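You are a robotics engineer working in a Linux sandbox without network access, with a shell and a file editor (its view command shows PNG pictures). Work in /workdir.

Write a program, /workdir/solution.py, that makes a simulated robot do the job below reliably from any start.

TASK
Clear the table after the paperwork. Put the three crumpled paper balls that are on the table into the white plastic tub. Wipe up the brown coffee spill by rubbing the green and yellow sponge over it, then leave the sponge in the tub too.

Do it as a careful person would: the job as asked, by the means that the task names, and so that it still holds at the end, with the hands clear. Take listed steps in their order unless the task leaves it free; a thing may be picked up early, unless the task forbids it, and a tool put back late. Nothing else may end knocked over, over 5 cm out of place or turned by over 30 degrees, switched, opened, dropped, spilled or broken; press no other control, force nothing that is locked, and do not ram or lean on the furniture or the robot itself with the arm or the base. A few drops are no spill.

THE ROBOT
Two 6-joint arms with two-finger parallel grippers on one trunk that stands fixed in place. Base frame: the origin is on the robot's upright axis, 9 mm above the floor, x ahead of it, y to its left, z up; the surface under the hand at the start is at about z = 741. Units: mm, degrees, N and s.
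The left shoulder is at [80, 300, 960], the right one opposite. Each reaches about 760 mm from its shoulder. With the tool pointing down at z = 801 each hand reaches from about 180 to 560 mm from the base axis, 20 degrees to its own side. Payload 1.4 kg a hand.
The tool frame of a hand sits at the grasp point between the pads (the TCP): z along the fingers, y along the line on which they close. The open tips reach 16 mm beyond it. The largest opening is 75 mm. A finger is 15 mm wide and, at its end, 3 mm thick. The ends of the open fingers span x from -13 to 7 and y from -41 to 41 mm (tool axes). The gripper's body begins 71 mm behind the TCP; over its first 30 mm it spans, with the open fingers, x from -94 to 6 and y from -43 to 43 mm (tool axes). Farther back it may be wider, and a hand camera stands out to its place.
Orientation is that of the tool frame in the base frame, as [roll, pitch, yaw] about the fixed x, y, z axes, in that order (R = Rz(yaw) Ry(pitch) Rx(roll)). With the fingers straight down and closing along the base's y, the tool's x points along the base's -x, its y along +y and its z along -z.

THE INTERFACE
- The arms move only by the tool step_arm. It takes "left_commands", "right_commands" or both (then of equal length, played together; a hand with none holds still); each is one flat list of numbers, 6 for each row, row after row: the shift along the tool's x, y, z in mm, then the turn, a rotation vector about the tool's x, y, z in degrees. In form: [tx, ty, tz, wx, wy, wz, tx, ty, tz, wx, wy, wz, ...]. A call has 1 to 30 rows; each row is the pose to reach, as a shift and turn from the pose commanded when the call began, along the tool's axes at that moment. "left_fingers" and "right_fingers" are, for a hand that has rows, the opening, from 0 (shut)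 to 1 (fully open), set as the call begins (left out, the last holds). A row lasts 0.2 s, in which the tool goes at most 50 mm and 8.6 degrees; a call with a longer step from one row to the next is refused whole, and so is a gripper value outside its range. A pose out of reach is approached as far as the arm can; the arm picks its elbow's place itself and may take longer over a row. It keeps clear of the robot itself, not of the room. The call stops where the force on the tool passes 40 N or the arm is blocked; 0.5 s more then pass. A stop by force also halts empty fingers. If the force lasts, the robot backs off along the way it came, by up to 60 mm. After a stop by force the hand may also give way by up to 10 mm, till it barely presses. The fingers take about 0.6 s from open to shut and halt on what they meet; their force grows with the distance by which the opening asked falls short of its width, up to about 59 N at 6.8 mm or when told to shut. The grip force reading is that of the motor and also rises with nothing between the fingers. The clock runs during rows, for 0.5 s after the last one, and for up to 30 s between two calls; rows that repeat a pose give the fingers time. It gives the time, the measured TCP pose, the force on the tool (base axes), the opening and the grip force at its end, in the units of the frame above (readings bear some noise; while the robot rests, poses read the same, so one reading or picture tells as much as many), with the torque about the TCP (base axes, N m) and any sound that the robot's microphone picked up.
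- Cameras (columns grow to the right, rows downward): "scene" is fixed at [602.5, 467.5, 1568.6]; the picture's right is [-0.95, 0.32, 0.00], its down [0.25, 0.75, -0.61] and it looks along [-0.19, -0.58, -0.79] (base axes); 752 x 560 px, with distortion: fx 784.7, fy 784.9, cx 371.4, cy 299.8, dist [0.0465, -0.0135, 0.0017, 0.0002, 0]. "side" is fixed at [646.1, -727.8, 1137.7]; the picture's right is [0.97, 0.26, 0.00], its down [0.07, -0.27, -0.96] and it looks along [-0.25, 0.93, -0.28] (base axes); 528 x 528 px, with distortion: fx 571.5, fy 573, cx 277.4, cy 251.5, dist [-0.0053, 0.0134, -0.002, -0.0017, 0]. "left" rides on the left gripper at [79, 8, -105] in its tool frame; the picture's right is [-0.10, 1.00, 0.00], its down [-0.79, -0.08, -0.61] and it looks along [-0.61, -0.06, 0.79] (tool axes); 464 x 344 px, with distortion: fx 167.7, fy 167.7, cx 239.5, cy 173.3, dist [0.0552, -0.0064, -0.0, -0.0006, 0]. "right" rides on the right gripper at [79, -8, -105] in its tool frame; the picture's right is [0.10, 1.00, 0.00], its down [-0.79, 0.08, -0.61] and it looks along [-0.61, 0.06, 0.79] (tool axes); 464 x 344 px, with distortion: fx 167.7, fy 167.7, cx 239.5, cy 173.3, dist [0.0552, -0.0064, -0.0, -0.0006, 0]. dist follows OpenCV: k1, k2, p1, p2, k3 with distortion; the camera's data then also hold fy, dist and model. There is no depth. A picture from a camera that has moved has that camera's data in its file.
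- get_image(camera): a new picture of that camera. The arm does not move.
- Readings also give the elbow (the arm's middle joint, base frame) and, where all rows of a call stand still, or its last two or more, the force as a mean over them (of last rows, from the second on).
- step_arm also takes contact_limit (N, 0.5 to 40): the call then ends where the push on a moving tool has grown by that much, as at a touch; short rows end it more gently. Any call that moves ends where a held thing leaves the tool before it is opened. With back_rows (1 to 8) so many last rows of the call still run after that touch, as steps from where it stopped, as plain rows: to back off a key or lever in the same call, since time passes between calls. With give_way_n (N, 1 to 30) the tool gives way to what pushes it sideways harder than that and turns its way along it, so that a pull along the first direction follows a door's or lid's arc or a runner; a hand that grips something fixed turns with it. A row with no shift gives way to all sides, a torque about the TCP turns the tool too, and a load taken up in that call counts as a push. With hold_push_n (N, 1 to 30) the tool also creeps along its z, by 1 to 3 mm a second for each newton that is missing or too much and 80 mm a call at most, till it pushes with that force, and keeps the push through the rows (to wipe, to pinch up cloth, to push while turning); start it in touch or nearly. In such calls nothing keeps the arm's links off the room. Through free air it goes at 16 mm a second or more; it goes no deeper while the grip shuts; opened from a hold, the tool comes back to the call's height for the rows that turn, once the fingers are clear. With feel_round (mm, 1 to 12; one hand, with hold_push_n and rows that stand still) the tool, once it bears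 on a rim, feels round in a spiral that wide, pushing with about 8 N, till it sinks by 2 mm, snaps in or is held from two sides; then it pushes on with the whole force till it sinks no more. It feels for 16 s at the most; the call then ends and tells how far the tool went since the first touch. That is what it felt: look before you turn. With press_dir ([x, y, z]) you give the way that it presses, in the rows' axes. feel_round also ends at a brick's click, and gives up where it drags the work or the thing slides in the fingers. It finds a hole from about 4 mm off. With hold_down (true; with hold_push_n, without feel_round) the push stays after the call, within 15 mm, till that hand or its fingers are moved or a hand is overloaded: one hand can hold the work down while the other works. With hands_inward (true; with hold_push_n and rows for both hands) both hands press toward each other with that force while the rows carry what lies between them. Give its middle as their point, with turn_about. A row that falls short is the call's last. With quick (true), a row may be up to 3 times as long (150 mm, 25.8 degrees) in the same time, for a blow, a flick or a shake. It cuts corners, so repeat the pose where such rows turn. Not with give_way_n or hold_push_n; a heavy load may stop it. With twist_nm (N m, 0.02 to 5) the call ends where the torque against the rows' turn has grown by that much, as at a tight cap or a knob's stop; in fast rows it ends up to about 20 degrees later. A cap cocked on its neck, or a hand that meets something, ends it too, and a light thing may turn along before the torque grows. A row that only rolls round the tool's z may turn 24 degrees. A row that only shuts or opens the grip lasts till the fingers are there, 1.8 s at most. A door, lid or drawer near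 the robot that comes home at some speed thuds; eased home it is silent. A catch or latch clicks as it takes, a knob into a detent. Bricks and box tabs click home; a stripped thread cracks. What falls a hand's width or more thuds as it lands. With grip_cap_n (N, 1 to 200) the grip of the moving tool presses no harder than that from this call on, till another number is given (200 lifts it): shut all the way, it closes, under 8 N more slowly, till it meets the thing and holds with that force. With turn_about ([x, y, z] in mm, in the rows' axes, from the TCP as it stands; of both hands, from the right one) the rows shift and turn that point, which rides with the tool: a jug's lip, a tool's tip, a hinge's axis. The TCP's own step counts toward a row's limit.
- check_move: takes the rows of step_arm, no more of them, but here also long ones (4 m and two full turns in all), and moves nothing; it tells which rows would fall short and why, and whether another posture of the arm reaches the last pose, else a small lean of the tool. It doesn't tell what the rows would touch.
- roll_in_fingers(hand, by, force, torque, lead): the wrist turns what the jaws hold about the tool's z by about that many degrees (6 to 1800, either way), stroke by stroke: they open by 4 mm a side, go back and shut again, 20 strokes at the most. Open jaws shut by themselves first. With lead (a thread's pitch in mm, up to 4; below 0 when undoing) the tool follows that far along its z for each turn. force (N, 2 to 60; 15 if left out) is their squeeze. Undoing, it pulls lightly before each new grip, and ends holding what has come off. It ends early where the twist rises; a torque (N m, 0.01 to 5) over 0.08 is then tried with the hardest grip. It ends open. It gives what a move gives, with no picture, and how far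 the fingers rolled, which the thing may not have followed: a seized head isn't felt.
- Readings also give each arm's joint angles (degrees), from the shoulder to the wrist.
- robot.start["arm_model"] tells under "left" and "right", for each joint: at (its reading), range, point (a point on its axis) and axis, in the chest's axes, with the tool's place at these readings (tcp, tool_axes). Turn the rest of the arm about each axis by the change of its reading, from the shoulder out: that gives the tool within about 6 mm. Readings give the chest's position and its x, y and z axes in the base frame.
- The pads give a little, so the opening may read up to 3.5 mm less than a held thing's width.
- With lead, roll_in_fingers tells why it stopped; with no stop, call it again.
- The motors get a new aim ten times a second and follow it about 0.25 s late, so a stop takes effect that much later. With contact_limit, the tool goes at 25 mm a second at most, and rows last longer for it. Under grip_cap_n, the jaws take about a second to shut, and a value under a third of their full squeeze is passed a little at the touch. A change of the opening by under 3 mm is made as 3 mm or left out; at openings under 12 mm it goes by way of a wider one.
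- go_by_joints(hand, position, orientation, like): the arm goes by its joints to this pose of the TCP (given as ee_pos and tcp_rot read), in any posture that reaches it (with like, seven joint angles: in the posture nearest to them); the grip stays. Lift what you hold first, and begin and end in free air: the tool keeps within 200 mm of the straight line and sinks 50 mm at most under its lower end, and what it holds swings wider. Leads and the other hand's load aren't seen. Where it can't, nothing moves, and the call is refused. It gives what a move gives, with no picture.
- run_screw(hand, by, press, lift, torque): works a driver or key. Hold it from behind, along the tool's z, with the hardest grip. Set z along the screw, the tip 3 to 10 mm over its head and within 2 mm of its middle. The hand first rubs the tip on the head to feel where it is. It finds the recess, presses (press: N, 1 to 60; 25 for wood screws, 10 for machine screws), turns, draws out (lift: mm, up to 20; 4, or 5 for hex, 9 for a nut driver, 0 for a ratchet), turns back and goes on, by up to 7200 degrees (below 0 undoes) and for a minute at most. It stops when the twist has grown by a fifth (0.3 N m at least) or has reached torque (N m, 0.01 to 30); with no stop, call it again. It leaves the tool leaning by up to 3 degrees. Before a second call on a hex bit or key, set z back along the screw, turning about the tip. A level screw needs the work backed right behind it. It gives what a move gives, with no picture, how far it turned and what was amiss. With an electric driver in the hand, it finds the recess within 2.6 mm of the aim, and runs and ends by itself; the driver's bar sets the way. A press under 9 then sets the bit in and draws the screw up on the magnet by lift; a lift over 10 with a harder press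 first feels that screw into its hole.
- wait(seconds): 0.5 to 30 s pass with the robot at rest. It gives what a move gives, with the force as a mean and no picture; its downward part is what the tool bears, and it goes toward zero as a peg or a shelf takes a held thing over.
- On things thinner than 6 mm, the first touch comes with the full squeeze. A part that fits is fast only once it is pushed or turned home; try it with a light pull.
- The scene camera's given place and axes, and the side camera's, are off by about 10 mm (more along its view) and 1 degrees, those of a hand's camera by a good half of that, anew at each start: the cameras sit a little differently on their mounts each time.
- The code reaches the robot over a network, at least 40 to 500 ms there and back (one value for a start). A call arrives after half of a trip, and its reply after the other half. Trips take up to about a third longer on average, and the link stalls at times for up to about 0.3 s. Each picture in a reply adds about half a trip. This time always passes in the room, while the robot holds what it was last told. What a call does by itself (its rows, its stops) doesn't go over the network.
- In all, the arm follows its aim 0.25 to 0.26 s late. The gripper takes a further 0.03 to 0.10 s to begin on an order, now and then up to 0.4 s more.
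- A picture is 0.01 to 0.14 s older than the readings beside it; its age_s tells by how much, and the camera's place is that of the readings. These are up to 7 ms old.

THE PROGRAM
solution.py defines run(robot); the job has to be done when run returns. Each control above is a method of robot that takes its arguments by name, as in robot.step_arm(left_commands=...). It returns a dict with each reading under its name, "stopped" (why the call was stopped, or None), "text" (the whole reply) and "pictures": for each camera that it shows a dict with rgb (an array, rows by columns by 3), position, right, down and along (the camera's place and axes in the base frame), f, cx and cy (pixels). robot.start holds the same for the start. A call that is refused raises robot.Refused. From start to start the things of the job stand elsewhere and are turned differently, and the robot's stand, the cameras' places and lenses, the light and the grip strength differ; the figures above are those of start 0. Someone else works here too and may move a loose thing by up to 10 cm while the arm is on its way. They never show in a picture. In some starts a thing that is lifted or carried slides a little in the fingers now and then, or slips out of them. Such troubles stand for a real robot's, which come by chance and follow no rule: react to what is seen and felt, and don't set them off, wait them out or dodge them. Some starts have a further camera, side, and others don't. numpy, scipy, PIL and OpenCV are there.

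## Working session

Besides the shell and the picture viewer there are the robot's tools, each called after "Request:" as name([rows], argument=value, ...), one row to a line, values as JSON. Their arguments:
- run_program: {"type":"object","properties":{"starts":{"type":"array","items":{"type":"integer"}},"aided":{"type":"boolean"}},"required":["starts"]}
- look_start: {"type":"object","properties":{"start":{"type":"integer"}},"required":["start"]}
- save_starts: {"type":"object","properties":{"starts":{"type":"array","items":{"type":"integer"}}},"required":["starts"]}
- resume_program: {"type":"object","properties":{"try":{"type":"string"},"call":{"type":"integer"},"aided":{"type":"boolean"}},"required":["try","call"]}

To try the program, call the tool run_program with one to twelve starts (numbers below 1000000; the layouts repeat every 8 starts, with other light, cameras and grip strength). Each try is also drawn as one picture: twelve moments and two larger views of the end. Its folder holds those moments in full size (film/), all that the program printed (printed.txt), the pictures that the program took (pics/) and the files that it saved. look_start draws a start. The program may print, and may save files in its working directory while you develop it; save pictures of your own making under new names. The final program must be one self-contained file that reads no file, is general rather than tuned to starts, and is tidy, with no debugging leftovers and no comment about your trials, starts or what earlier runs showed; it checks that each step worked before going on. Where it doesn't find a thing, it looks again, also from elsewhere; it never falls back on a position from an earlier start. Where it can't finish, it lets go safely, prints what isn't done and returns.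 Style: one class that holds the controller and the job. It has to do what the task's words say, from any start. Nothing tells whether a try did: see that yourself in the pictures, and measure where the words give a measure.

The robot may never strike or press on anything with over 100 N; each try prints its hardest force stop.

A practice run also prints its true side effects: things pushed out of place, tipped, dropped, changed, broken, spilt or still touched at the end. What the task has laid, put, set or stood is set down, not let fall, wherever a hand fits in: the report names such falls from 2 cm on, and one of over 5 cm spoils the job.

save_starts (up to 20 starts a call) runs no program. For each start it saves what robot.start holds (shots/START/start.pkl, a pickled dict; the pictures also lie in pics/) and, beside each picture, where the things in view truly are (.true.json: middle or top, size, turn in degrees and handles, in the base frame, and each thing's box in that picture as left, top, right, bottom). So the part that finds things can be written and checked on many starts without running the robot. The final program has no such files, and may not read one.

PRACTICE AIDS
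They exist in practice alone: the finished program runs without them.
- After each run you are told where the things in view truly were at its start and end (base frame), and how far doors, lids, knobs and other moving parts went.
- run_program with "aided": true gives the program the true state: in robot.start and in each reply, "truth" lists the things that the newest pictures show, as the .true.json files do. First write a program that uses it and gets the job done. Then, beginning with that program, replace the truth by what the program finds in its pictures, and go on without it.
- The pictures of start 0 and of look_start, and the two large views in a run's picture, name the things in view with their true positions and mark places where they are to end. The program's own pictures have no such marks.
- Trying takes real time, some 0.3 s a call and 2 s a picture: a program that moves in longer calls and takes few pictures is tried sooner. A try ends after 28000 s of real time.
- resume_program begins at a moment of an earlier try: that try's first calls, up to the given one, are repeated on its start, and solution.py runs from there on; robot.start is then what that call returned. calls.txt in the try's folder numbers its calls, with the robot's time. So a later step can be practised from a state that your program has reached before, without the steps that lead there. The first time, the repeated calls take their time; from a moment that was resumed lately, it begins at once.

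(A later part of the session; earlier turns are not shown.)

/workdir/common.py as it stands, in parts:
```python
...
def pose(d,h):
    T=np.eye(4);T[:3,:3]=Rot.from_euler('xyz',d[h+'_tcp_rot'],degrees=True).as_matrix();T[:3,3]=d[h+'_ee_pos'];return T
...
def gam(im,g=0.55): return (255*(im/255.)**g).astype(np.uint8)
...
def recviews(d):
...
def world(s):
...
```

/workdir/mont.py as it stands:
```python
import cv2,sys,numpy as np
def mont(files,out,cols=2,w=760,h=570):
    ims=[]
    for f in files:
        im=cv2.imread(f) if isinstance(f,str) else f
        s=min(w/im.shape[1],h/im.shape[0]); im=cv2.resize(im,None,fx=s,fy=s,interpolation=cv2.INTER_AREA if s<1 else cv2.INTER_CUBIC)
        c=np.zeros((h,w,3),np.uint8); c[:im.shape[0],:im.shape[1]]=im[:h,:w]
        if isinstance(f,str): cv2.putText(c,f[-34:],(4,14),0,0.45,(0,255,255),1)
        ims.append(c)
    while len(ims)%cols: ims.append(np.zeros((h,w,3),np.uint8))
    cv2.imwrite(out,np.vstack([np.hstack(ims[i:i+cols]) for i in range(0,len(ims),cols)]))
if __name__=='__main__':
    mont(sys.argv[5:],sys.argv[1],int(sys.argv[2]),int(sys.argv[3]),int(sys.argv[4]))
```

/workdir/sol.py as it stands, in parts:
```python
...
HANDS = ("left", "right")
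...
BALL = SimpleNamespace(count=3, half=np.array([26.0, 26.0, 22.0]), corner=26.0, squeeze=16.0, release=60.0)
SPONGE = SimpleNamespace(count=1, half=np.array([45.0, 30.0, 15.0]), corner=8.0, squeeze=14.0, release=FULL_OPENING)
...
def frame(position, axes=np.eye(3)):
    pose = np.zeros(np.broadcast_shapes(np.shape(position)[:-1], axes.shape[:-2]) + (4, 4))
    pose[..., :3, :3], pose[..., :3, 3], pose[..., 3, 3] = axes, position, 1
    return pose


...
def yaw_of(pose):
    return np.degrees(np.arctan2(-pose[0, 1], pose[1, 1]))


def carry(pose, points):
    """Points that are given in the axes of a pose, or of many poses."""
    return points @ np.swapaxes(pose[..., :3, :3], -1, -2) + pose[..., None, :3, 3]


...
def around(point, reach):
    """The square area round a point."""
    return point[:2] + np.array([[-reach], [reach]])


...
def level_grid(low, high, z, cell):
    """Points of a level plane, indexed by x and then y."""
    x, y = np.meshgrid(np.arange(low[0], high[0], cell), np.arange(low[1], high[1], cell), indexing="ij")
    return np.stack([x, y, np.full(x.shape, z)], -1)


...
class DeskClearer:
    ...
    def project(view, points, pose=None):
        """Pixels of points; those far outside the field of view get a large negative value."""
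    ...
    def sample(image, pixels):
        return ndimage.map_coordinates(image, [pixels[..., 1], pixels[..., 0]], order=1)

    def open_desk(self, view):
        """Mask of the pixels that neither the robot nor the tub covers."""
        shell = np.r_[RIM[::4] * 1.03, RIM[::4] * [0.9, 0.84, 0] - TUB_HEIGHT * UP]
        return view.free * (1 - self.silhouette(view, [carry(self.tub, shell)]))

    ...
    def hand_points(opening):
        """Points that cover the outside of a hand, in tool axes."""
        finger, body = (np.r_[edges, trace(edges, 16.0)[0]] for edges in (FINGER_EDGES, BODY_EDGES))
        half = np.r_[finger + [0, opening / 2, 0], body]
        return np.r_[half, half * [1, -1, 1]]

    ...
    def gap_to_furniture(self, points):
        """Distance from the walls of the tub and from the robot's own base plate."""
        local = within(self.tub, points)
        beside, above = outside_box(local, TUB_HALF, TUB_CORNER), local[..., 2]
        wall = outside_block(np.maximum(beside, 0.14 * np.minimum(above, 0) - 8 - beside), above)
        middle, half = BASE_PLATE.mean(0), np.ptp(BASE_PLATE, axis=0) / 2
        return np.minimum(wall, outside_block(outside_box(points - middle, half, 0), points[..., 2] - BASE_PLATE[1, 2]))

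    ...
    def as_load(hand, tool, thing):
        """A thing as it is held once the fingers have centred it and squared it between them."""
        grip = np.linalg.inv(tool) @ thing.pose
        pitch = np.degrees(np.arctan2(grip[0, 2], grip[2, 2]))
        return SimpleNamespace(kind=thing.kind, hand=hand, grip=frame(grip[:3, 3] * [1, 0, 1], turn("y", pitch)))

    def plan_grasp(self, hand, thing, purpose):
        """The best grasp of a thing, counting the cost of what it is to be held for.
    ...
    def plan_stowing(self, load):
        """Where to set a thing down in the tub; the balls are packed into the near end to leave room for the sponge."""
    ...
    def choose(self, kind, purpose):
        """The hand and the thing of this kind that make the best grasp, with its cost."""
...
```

Request:
run_program(starts=[9,32,50,11,44,5], aided=true)

```text
start 9: the program ran to its end; ended at 397 s after 177 calls; force stops 0; side effects: none; picture: runs/017_start9/film.png
truly, at the start (base frame, mm): paper ball middle [459.0, -466.0, 780.0], turned -58.0 degrees; white tub middle [462.0, -106.0, 810.0], turned 142.0 degrees; paper ball middle [422.0, -396.0, 780.0], turned 139.0 degrees; paper ball middle [689.0, -362.0, 779.0], turned 102.0 degrees; sponge middle [389.0, -259.0, 776.0]; staple magazine middle [379.0, -559.0, 784.0], slid to 0.0 (shut 0.0, open 60.0); stapler arm middle [369.0, -572.0, 799.0], turned to -0.0 degrees (shut 0.0, open 5.0); staple carrier middle [369.0, -572.0, 787.0], turned to -0.0 degrees (shut 0.0, open 10.0); stapler middle [368.0, -573.0, 768.0], turned 141.0 degrees; eraser middle [665.0, -184.0, 765.0], turned 162.0 degrees; marker pen middle [806.0, -264.0, 769.0], turned 157.0 degrees; loose job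 slip middle [778.0, 103.0, 760.0], its own corners [[784.0, 167.0, 760.0], [716.0, 87.0, 760.0], [772.0, 39.0, 760.0], [840.0, 119.0, 760.0]], 100% lying open
truly, at the end (base frame, mm): paper ball middle [441.0, -107.0, 783.0], turned 15.0 degrees; white tub middle [469.0, -104.0, 810.0], turned 137.0 degrees; paper ball middle [404.0, -48.0, 783.0], turned 156.0 degrees; paper ball middle [468.0, -154.0, 786.0], turned 99.0 degrees; sponge middle [504.0, -159.0, 809.0]; third printed page middle [-62.0, -615.0, 760.0], its own corners [[133.0, -544.0, 760.0], [-35.0, -408.0, 760.0], [-258.0, -686.0, 763.0], [-90.0, -821.0, 761.0]], 100% lying open; second printed page middle [-61.0, -617.0, 760.0], its own corners [[135.0, -548.0, 760.0], [-32.0, -411.0, 760.0], [-258.0, -686.0, 764.0], [-91.0, -823.0, 762.0]], 100% lying open; first printed page middle [-63.0, -618.0, 760.0], its own corners [[133.0, -548.0, 760.0], [-34.0, -411.0, 760.0], [-259.0, -688.0, 764.0], [-92.0, -824.0, 762.0]], 100% lying open; stapler arm middle [369.0, -572.0, 799.0], turned to -0.0 degrees (shut 0.0, open 5.0); staple carrier middle [369.0, -572.0, 787.0], turned to -0.0 degrees (shut 0.0, open 10.0); cardboard tray middle [177.0, -772.0, 784.0], turned 142.0 degrees; staple magazine middle [379.0, -559.0, 784.0], slid to 0.0 (shut 0.0, open 60.0); stapler middle [368.0, -573.0, 768.0], turned 141.0 degrees
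truly, parts that move: staple magazine slides from 0 (shut) to 60 (open) mm: 0 at the start, 0 to 0 on the way, 0 at the end; stapler arm turns from 0 (shut) to 5 (open) degrees: -0 at the start, -0 to -0 on the way, -0 at the end; staple carrier turns from 0 (shut) to 10 (open) degrees: -0 at the start, -0 to -0 on the way, -0 at the end; punch lever turns from 0 (shut) to 17 (open) degrees: -0 at the start, -0 to -0 on the way, -0 at the end; punch pins slides from 0 (shut) to 9 (open) mm: -0 at the start, -0 to -0 on the way, -0 at the end
The desk is cleared.
calls 177 cpu 32

start 32: the program ran to its end; ended at 388 s after 165 calls; force stops 0; side effects: none; picture: runs/017_start32/film.png
truly, at the start (base frame, mm): paper ball middle [557.0, -154.0, 779.0], turned -171.0 degrees; white tub middle [406.0, 110.0, 809.0], turned -176.0 degrees; paper ball middle [512.0, -49.0, 779.0], turned -83.0 degrees; paper ball middle [662.0, 72.0, 778.0], turned -58.0 degrees; sponge middle [372.0, -49.0, 775.0]; loose job slip middle [499.0, 478.0, 759.0], its own corners [[460.0, 529.0, 759.0], [464.0, 424.0, 759.0], [538.0, 426.0, 759.0], [534.0, 531.0, 759.0]], 100% lying open; stapler arm middle [651.0, -297.0, 798.0], turned to -0.0 degrees (shut 0.0, open 5.0); eraser middle [609.0, 189.0, 764.0], turned -156.0 degrees; staple carrier middle [651.0, -297.0, 786.0], turned to -0.0 degrees (shut 0.0, open 10.0); staple magazine middle [650.0, -281.0, 783.0], slid to 0.0 (shut 0.0, open 60.0); stapler middle [651.0, -298.0, 767.0], turned -177.0 degrees; slip pad middle [602.0, 515.0, 763.0], turned -81.0 degrees; rubber stamp middle [475.0, 606.0, 798.0], turned -96.0 degrees; third printed page middle [360.0, -619.0, 759.0], its own corners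 [[457.0, -435.0, 759.0], [242.0, -448.0, 759.0], [263.0, -803.0, 762.0], [479.0, -790.0, 760.0]], 100% lying open; second printed page middle [363.0, -620.0, 759.0], its own corners [[462.0, -437.0, 759.0], [246.0, -448.0, 759.0], [264.0, -803.0, 763.0], [479.0, -793.0, 761.0]], 100% lying open; first printed page middle [362.0, -621.0, 759.0], its own corners [[460.0, -438.0, 759.0], [244.0, -450.0, 759.0], [264.0, -805.0, 763.0], [479.0, -793.0, 761.0]], 100% lying open
truly, at the end (base frame, mm): paper ball middle [322.0, 106.0, 782.0], turned -173.0 degrees; white tub middle [406.0, 110.0, 809.0], turned -176.0 degrees; paper ball middle [386.0, 83.0, 782.0], turned -23.0 degrees; paper ball middle [380.0, 139.0, 781.0], turned -63.0 degrees; sponge middle [460.0, 110.0, 778.0]
truly, parts that move: stapler arm turns from 0 (shut) to 5 (open) degrees: -0 at the start, -0 to -0 on the way, -0 at the end; staple carrier turns from 0 (shut) to 10 (open) degrees: -0 at the start, -0 to -0 on the way, -0 at the end; staple magazine slides from 0 (shut) to 60 (open) mm: 0 at the start, 0 to 0 on the way, 0 at the end; punch lever turns from 0 (shut) to 17 (open) degrees: -0 at the start, -0 to -0 on the way, -0 at the end; punch pins slides from 0 (shut) to 9 (open) mm: -0 at the start, -0 to -0 on the way, -0 at the end
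The desk is cleared.
calls 165 cpu 31

start 50: the program ran to its end; ended at 440 s after 189 calls; force stops 0; side effects: none; picture: runs/017_start50/film.png
truly, at the start (base frame, mm): paper ball middle [535.0, -96.0, 779.0], turned 120.0 degrees; white tub middle [359.0, 164.0, 808.0], turned -174.0 degrees; paper ball middle [573.0, 129.0, 779.0], turned -92.0 degrees; paper ball middle [579.0, 51.0, 778.0], turned -98.0 degrees; sponge middle [294.0, -127.0, 775.0]; eraser middle [559.0, 249.0, 764.0], turned -154.0 degrees; stapler arm middle [616.0, -235.0, 798.0], turned to -0.0 degrees (shut 0.0, open 5.0); staple carrier middle [616.0, -236.0, 786.0], turned to -0.0 degrees (shut 0.0, open 10.0); staple magazine middle [614.0, -219.0, 782.0], slid to 0.0 (shut 0.0, open 60.0); stapler middle [616.0, -236.0, 766.0], turned -175.0 degrees; loose job slip middle [440.0, 534.0, 759.0], its own corners [[399.0, 584.0, 758.0], [406.0, 479.0, 758.0], [480.0, 484.0, 758.0], [473.0, 589.0, 759.0]], 100% lying open; third printed page middle [336.0, -566.0, 758.0], its own corners [[427.0, -379.0, 758.0], [212.0, -399.0, 758.0], [245.0, -753.0, 762.0], [460.0, -734.0, 760.0]], 100% lying open; second printed page middle [338.0, -568.0, 759.0], its own corners [[432.0, -381.0, 759.0], [216.0, -399.0, 759.0], [245.0, -754.0, 762.0], [461.0, -736.0, 760.0]], 100% lying open; first printed page middle [338.0, -569.0, 759.0], its own corners [[430.0, -382.0, 759.0], [215.0, -401.0, 759.0], [245.0, -755.0, 763.0], [461.0, -737.0, 761.0]], 100% lying open; cardboard tray middle [617.0, -512.0, 783.0], turned -174.0 degrees; slip pad middle [541.0, 574.0, 762.0], turned -79.0 degrees
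truly, at the end (base frame, mm): paper ball middle [341.0, 138.0, 782.0], turned -164.0 degrees; white tub middle [358.0, 169.0, 808.0], turned -172.0 degrees; paper ball middle [323.0, 206.0, 781.0], turned -153.0 degrees; paper ball middle [272.0, 156.0, 782.0], turned -95.0 degrees; sponge middle [403.0, 187.0, 778.0]; third printed page middle [336.0, -566.0, 758.0], its own corners [[427.0, -379.0, 758.0], [212.0, -399.0, 758.0], [245.0, -753.0, 762.0], [460.0, -734.0, 760.0]], 100% lying open; first printed page middle [338.0, -569.0, 759.0], its own corners [[430.0, -382.0, 759.0], [215.0, -401.0, 759.0], [245.0, -755.0, 763.0], [461.0, -737.0, 761.0]], 100% lying open; second printed page middle [338.0, -568.0, 759.0], its own corners [[432.0, -381.0, 759.0], [216.0, -399.0, 759.0], [245.0, -754.0, 762.0], [461.0, -736.0, 760.0]], 100% lying open
truly, parts that move: stapler arm turns from 0 (shut) to 5 (open) degrees: -0 at the start, -0 to -0 on the way, -0 at the end; staple carrier turns from 0 (shut) to 10 (open) degrees: -0 at the start, -0 to -0 on the way, -0 at the end; staple magazine slides from 0 (shut) to 60 (open) mm: 0 at the start, 0 to 0 on the way, 0 at the end; punch lever turns from 0 (shut) to 17 (open) degrees: -0 at the start, -0 to -0 on the way, -0 at the end; punch pins slides from 0 (shut) to 9 (open) mm: -0 at the start, -0 to -0 on the way, -0 at the end
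The desk is cleared.
calls 189 cpu 43

start 11: the program ran to its end; ended at 466 s after 212 calls; force stops 0; side effects: none; picture: runs/017_start11/film.png
truly, at the start (base frame, mm): paper ball middle [674.0, -147.0, 766.0], turned -117.0 degrees; white tub middle [347.0, 87.0, 795.0], turned -178.0 degrees; paper ball middle [455.0, -85.0, 766.0], turned -16.0 degrees; paper ball middle [690.0, -24.0, 765.0], turned 67.0 degrees; sponge middle [264.0, -83.0, 762.0]; stapler arm middle [578.0, -328.0, 785.0], turned to -0.0 degrees (shut 0.0, open 5.0); loose job slip middle [452.0, 451.0, 746.0], its own corners [[415.0, 504.0, 745.0], [415.0, 399.0, 745.0], [489.0, 399.0, 745.0], [489.0, 504.0, 746.0]], 100% lying open; staple carrier middle [578.0, -328.0, 773.0], turned to -0.0 degrees (shut 0.0, open 10.0); stapler middle [578.0, -329.0, 753.0], turned -178.0 degrees; eraser middle [552.0, 160.0, 751.0], turned -158.0 degrees; slip pad middle [556.0, 485.0, 749.0], turned -83.0 degrees; rubber stamp middle [432.0, 581.0, 784.0], turned -98.0 degrees; marker pen middle [711.0, 190.0, 754.0], turned -163.0 degrees; cardboard tray middle [562.0, -604.0, 770.0], turned -178.0 degrees; punch lever middle [756.0, 351.0, 800.0], turned to -0.0 degrees (shut 0.0, open 17.0); third printed page middle [278.0, -640.0, 745.0], its own corners [[381.0, -459.0, 745.0], [165.0, -465.0, 745.0], [175.0, -821.0, 749.0], [390.0, -815.0, 747.0]], 100% lying open
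truly, at the end (base frame, mm): paper ball middle [330.0, 54.0, 769.0], turned -43.0 degrees; white tub middle [353.0, 93.0, 795.0], turned -178.0 degrees; paper ball middle [266.0, 89.0, 768.0], turned -41.0 degrees; paper ball middle [323.0, 128.0, 768.0], turned 35.0 degrees; sponge middle [404.0, 94.0, 765.0]; third printed page middle [278.0, -640.0, 745.0], its own corners [[381.0, -459.0, 745.0], [165.0, -465.0, 745.0], [175.0, -821.0, 749.0], [390.0, -815.0, 747.0]], 100% lying open; first printed page middle [279.0, -643.0, 746.0], its own corners [[383.0, -463.0, 746.0], [167.0, -467.0, 746.0], [175.0, -823.0, 750.0], [391.0, -818.0, 748.0]], 100% lying open; second printed page middle [280.0, -642.0, 746.0], its own corners [[385.0, -462.0, 746.0], [169.0, -466.0, 746.0], [175.0, -821.0, 749.0], [391.0, -818.0, 747.0]], 100% lying open
truly, parts that move: stapler arm turns from 0 (shut) to 5 (open) degrees: -0 at the start, -0 to -0 on the way, -0 at the end; staple carrier turns from 0 (shut) to 10 (open) degrees: -0 at the start, -0 to -0 on the way, -0 at the end; punch lever turns from 0 (shut) to 17 (open) degrees: -0 at the start, -0 to -0 on the way, -0 at the end; staple magazine slides from 0 (shut) to 60 (open) mm: 0 at the start, 0 to 0 on the way, 0 at the end; punch pins slides from 0 (shut) to 9 (open) mm: -0 at the start, -0 to -0 on the way, -0 at the end
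The desk is cleared.
calls 212 cpu 44

start 44: the program ran to its end; ended at 475 s after 200 calls; force stops 0; side effects: none; picture: runs/017_start44/film.png
truly, at the start (base frame, mm): paper ball middle [549.0, -213.0, 778.0], turned 111.0 degrees; white tub middle [354.0, 159.0, 808.0], turned -174.0 degrees; paper ball middle [481.0, -42.0, 779.0], turned 43.0 degrees; paper ball middle [705.0, 148.0, 778.0], turned 166.0 degrees; sponge middle [270.0, -57.0, 774.0]; eraser middle [553.0, 245.0, 764.0], turned -154.0 degrees; stapler arm middle [612.0, -240.0, 798.0], turned to -0.0 degrees (shut 0.0, open 5.0); staple carrier middle [612.0, -240.0, 786.0], turned to -0.0 degrees (shut 0.0, open 10.0); staple magazine middle [610.0, -224.0, 782.0], slid to 0.0 (shut 0.0, open 60.0); stapler middle [612.0, -241.0, 766.0], turned -175.0 degrees; loose job slip middle [434.0, 529.0, 758.0], its own corners [[393.0, 579.0, 758.0], [400.0, 474.0, 758.0], [474.0, 479.0, 758.0], [467.0, 584.0, 758.0]], 100% lying open; third printed page middle [333.0, -572.0, 758.0], its own corners [[423.0, -384.0, 758.0], [208.0, -404.0, 758.0], [242.0, -759.0, 761.0], [457.0, -739.0, 759.0]], 100% lying open; second printed page middle [335.0, -573.0, 758.0], its own corners [[428.0, -386.0, 758.0], [213.0, -404.0, 758.0], [243.0, -759.0, 762.0], [458.0, -741.0, 760.0]], 100% lying open; first printed page middle [334.0, -574.0, 759.0], its own corners [[426.0, -387.0, 759.0], [211.0, -406.0, 759.0], [243.0, -761.0, 762.0], [458.0, -742.0, 760.0]], 100% lying open; cardboard tray middle [614.0, -517.0, 783.0], turned -174.0 degrees; slip pad middle [535.0, 570.0, 762.0], turned -79.0 degrees
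truly, at the end (base frame, mm): paper ball middle [339.0, 123.0, 781.0], turned -176.0 degrees; white tub middle [358.0, 159.0, 808.0], turned -173.0 degrees; paper ball middle [273.0, 142.0, 781.0], turned 79.0 degrees; paper ball middle [339.0, 173.0, 785.0], turned 24.0 degrees; sponge middle [412.0, 170.0, 777.0]; third printed page middle [333.0, -572.0, 758.0], its own corners [[423.0, -384.0, 758.0], [208.0, -404.0, 758.0], [242.0, -759.0, 761.0], [457.0, -739.0, 759.0]], 100% lying open; first printed page middle [334.0, -574.0, 759.0], its own corners [[426.0, -387.0, 759.0], [211.0, -406.0, 759.0], [243.0, -761.0, 762.0], [458.0, -742.0, 760.0]], 100% lying open; second printed page middle [335.0, -573.0, 758.0], its own corners [[428.0, -386.0, 758.0], [213.0, -404.0, 758.0], [243.0, -759.0, 762.0], [458.0, -741.0, 760.0]], 100% lying open
truly, parts that move: stapler arm turns from 0 (shut) to 5 (open) degrees: -0 at the start, -0 to -0 on the way, -0 at the end; staple carrier turns from 0 (shut) to 10 (open) degrees: -0 at the start, -0 to -0 on the way, -0 at the end; staple magazine slides from 0 (shut) to 60 (open) mm: 0 at the start, 0 to 0 on the way, 0 at the end; punch lever turns from 0 (shut) to 17 (open) degrees: -0 at the start, -0 to -0 on the way, -0 at the end; punch pins slides from 0 (shut) to 9 (open) mm: -0 at the start, -0 to -0 on the way, -0 at the end
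The desk is cleared.
calls 200 cpu 38

start 5: the program ran to its end; ended at 505 s after 212 calls; force stops 0; side effects: none; picture: runs/017_start5/film.png
truly, at the start (base frame, mm): paper ball middle [488.0, -185.0, 763.0], turned -138.0 degrees; white tub middle [333.0, 55.0, 793.0], turned -177.0 degrees; paper ball middle [440.0, -76.0, 763.0], turned -110.0 degrees; paper ball middle [575.0, 65.0, 762.0], turned -175.0 degrees; sponge middle [244.0, -144.0, 759.0]; loose job slip middle [432.0, 421.0, 743.0], its own corners [[394.0, 473.0, 743.0], [396.0, 368.0, 743.0], [470.0, 370.0, 743.0], [468.0, 475.0, 743.0]], 100% lying open; stapler arm middle [571.0, -355.0, 782.0], turned to -0.0 degrees (shut 0.0, open 5.0); staple magazine middle [571.0, -339.0, 767.0], slid to 0.0 (shut 0.0, open 60.0); staple carrier middle [571.0, -356.0, 770.0], turned to -0.0 degrees (shut 0.0, open 10.0); stapler middle [572.0, -356.0, 751.0], turned -177.0 degrees; slip pad middle [535.0, 457.0, 747.0], turned -82.0 degrees; eraser middle [537.0, 132.0, 748.0], turned -157.0 degrees; rubber stamp middle [410.0, 550.0, 782.0], turned -97.0 degrees; punch lever middle [738.0, 327.0, 798.0], turned to -0.0 degrees (shut 0.0, open 17.0); marker pen middle [696.0, 165.0, 752.0], turned -162.0 degrees; punch pins middle [748.0, 328.0, 776.0], slid to -0.0 (shut 0.0, open 9.0)
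truly, at the end (base frame, mm): paper ball middle [242.0, 59.0, 768.0], turned 176.0 degrees; white tub middle [333.0, 56.0, 793.0], turned -177.0 degrees; paper ball middle [304.0, 26.0, 765.0], turned -105.0 degrees; paper ball middle [310.0, 91.0, 765.0], turned 164.0 degrees; sponge middle [386.0, 45.0, 762.0]; third printed page middle [276.0, -673.0, 743.0], its own corners [[376.0, -490.0, 743.0], [160.0, -500.0, 743.0], [176.0, -855.0, 746.0], [392.0, -846.0, 744.0]], 100% lying open; second printed page middle [279.0, -674.0, 743.0], its own corners [[380.0, -493.0, 743.0], [165.0, -500.0, 743.0], [177.0, -856.0, 747.0], [393.0, -848.0, 745.0]], 100% lying open; first printed page middle [278.0, -675.0, 743.0], its own corners [[379.0, -493.0, 743.0], [163.0, -502.0, 743.0], [177.0, -857.0, 747.0], [393.0, -849.0, 745.0]], 100% lying open
truly, parts that move: stapler arm turns from 0 (shut) to 5 (open) degrees: -0 at the start, -0 to -0 on the way, -0 at the end; staple magazine slides from 0 (shut) to 60 (open) mm: 0 at the start, 0 to 0 on the way, 0 at the end; staple carrier turns from 0 (shut) to 10 (open) degrees: -0 at the start, -0 to -0 on the way, -0 at the end; punch lever turns from 0 (shut) to 17 (open) degrees: -0 at the start, -0 to -0 on the way, -0 at the end; punch pins slides from 0 (shut) to 9 (open) mm: -0 at the start, -0 to -0 on the way, -0 at the end; ink pad lid turns from 0 (shut) to 178 (open) degrees: 178 at the start, 178 to 178 on the way, 178 at the end
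The desk is cleared.
calls 212 cpu 41
```

```bash
cd /workdir; for s in 9 32 50 11 44 5; do echo -n "$s: "; ./ev 017_start$s; done; python - <<'E'
from common import *
from sol import *
from mont import mont
import re
I=[];K=[]
for s in (9,32,50,11,44,5):
    d=f'runs/017_start{s}';J,V,V0=recviews(d);L=open(d+'/log.txt').read()
    c=np.array(re.search(r'take_stock.*\]\[(.*)\]',L)[1].split(),float)
    n=int(re.findall(r'-(\d+) coffee_left',L)[-1]);v=max([v for v in V if n-3<v.n<=n],key=lambda v:J.sample(J.open_desk(v),J.project(v,level_grid(*around(c,90),c[2],10.))).mean())
    G=J.project(v,level_grid(*around(c,130),c[2],1.)).astype(np.float32)
    I.append(gam(cv2.remap(v.picture['rgb'],G[...,0],G[...,1],1)[...,::-1],.7));K.append(gam(V[-1 if V[-1].name in HANDS else -2].picture['rgb'][:240,110:350,::-1],.8))
mont(I+K,'v/a.png',6,250,250)
E
```

```text
9: #113 count_in_tub kind3 -> 3  #133 relay [ 283 -375 757] -> None  #160 cof(0, 3)  #175 count_in_tub kind1 -> 1  
32: #116 count_in_tub kind3 -> 3  #146 cof(0, 3)  #163 count_in_tub kind1 -> 1  
50: #119 count_in_tub kind3 -> 3  #149 cof(0, 3)  #156 relay [360 169 853] -> None  #187 count_in_tub kind1 -> 1  
11: #117 count_in_tub kind3 -> 4  #130 slide_tub (379 152 845|1 t0) -> None  #160 cof(0, 3)  #167 relay [371 146 845] -> None  #197 count_in_tub kind1 -> 1  #210 slide_tub (338 90 845|2 t0) -> None  
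44: #103 pick_up left B(701 140 775) -> False None #131 count_in_tub kind3 -> 3  #160 cof(0, 3)  #167 relay [361 155 851] -> None  #198 count_in_tub kind1 -> 1  
5:  #50 STOP  the held thing left the tool #74 stock [B(563 64 766), B(429 -84 766), B(518 -168 766), S(239 -139 759|56 t0)][ 378 -25 #105 close_look right B(431 -83 766) -> None  #163 count_in_tub kind3 -> 4  #192 cof(0, 3)  #210 count_in_tub kind1 -> 1  
```

View /workdir/v/a.png

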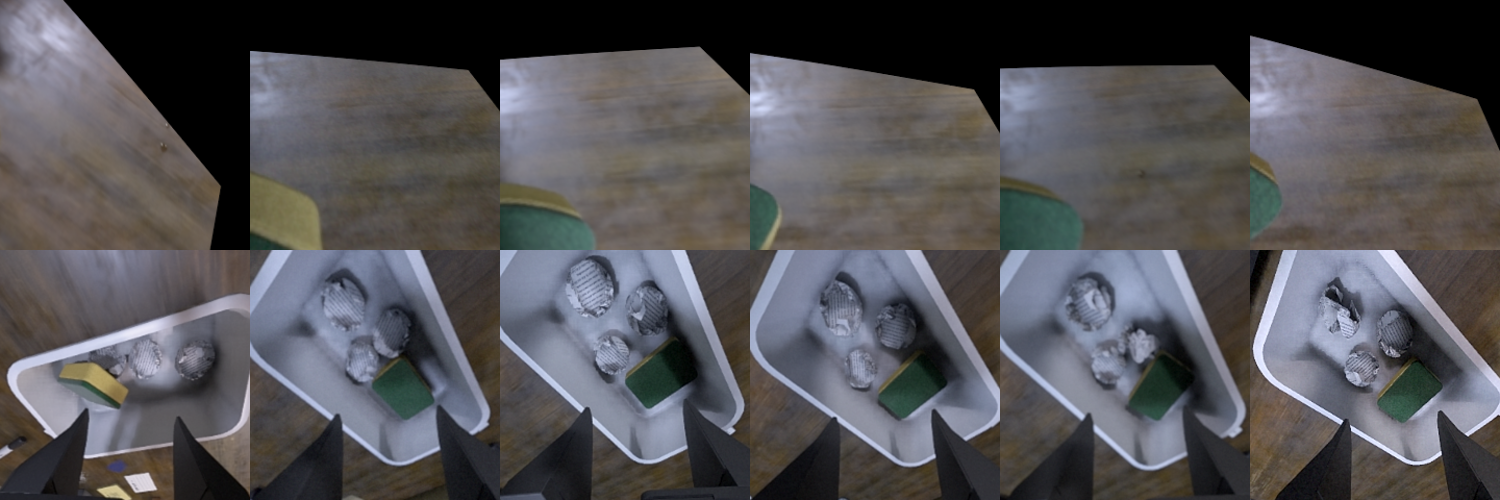

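```bash
cd /workdir && for r in 017_start9 012_start204 012_start203 014_start34; do grep -B2 'set_down.* 45 -> S' runs/$r/log.txt | sed -n '1p;3p' | cut -c1-150; done; ./lg 017_start5 130 | sed -n '/fing.* 0 16/,/STOP/p' | head -4; cat > t40.py <<'E'
# simulated stowing sequence for each arrangement: spots in tub axes and costs
from common import *
from sol import *
from multiprocessing import Pool
def f(s):
    J=world(s);o=[]
    for kind in (BALL,BALL,BALL,SPONGE):
        c=J.choose(kind,J.stowing_cost);p=J.plan_grasp(c.hand,c.thing,J.stowing_cost);L=J.as_load(c.hand,p.pose,c.thing);J.loose=[t for t in J.loose if t is not c.thing]
        q=J.plan_stowing(L);P=np.linalg.inv(J.tub)@q.pose@L.grip;J.stowed.append(SimpleNamespace(kind=kind,pose=frame(P[:3,3])))
        o.append('%s(%.0f,%.0f,%.0f) y%.0f c%.1f g%.0f'%(c.hand[0],*P[:2,3],P[2,3]+97,(yaw_of(q.pose)-yaw_of(J.tub))%360-180,q.cost,J.gap_to_furniture(carry(q.pose,J.hand_points(kind.release))).min()))
    return '%d '%s+' | '.join(o)
print('\n'.join(Pool(2).map(f,[9,4,34,0,7,1,5,27])))
E
python t40.py
```

```text
#168-169 set_fingers right 75.0 -> None w=74.1 f=0.0 tool (523 -141 816|131 t8) trail [-17  -8 -34] F[-0.7, 0.9, 8.8]
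#166-172 set_down (507 -149 789|131 t5) 45 -> S(513 -142 807|131 t0) votes=5.0 
#147-148 set_fingers right 75.0 -> None w=74.9 f=0.2 tool (501 -238 796|120 t11) trail [ -7   0 -14] F[-0.3, 0.1, 2.9]
#145-151 set_down (494 -236 789|120 t9) 45 -> S(501 -233 795|120 t0) votes=5.0 
#158-159 set_fingers right 75.0 -> None w=74.6 f=0.0 tool (446 135 797|99 t31) trail [  0  -2 -10] F[0.3, 1.8, 0.8]
#156-162 set_down (445 134 797|100 t31) 45 -> S(449 135 791|99 t0) votes=5.0 
#221-222 set_fingers right 75.0 -> None w=75.0 f=0.1 tool (501 170 807|19 t53) trail [ -4  -8 -28] F[-1.4, -2.2, 2.8]
#219-225 set_down (495 163 794|19 t50) 45 -> S(508 178 816|19 t0) votes=5.0 
#47 fing right 0 16.0 w=35.0 f=14.5 tool (480 -184 768|25 t0) trail [-1 0 -4] F[6.5, 0.5, 0.2]
#49 pick_up right B(477 -181 766) v11.4 -> True Brg[-1 0 1]
 #50 STOP stopped in row 6 (right hand): the held thing left the tool; the commanded pose is now the measured one heard:thud stopp
#85 fing right 0 16.0 w=33.2 f=9.6 tool (527 -166 765|6 t10) trail [2 0 3] F[2.9, 0.4, 2.4]
9 r(77,0,27) y4 c-0.1 g20 | r(22,30,27) y79 c1.8 g16 | r(-11,0,27) y4 c4.6 g18 | r(-33,-15,27) y19 c5.7 g10
4 r(77,-0,27) y-6 c-0.1 g20 | r(22,30,26) y84 c1.8 g20 | r(-11,-0,27) y-6 c4.6 g18 | r(11,15,28) y24 c10.1 g4
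34 r(66,0,27) y7 c9.8 g3 | l(44,-30,26) y-117 c2.4 g15 | l(22,-0,26) y-12 c3.7 g21 | l(-55,15,31) y-12 c2.7 g11
0 r(77,0,26) y8 c0.1 g17 | r(22,30,26) y83 c2.4 g16 | l(22,-30,26) y-80 c1.5 g20 | r(-55,-15,27) y8 c2.0 g11
7 l(77,0,27) y-0 c-0.2 g19 | r(22,30,26) y78 c3.9 g12 | l(22,-30,26) y-75 c1.9 g19 | l(-55,-0,20) y-0 c0.8 g11
1 l(77,0,27) y-0 c-0.2 g19 | l(22,-30,26) y-75 c2.8 g13 | l(22,30,26) y75 c2.8 g14 | l(-44,-0,28) y-90 c0.8 g19
5 l(77,-0,26) y0 c0.1 g19 | r(22,30,27) y79 c1.8 g16 | l(22,-30,26) y-75 c1.8 g14 | r(-55,0,37) y154 c7.6 g7
27 l(77,-0,27) y2 c-0.2 g20 | r(22,30,26) y81 c2.8 g16 | l(22,-30,26) y-88 c1.6 g22 | l(-44,-0,28) y-88 c0.6 g19
```

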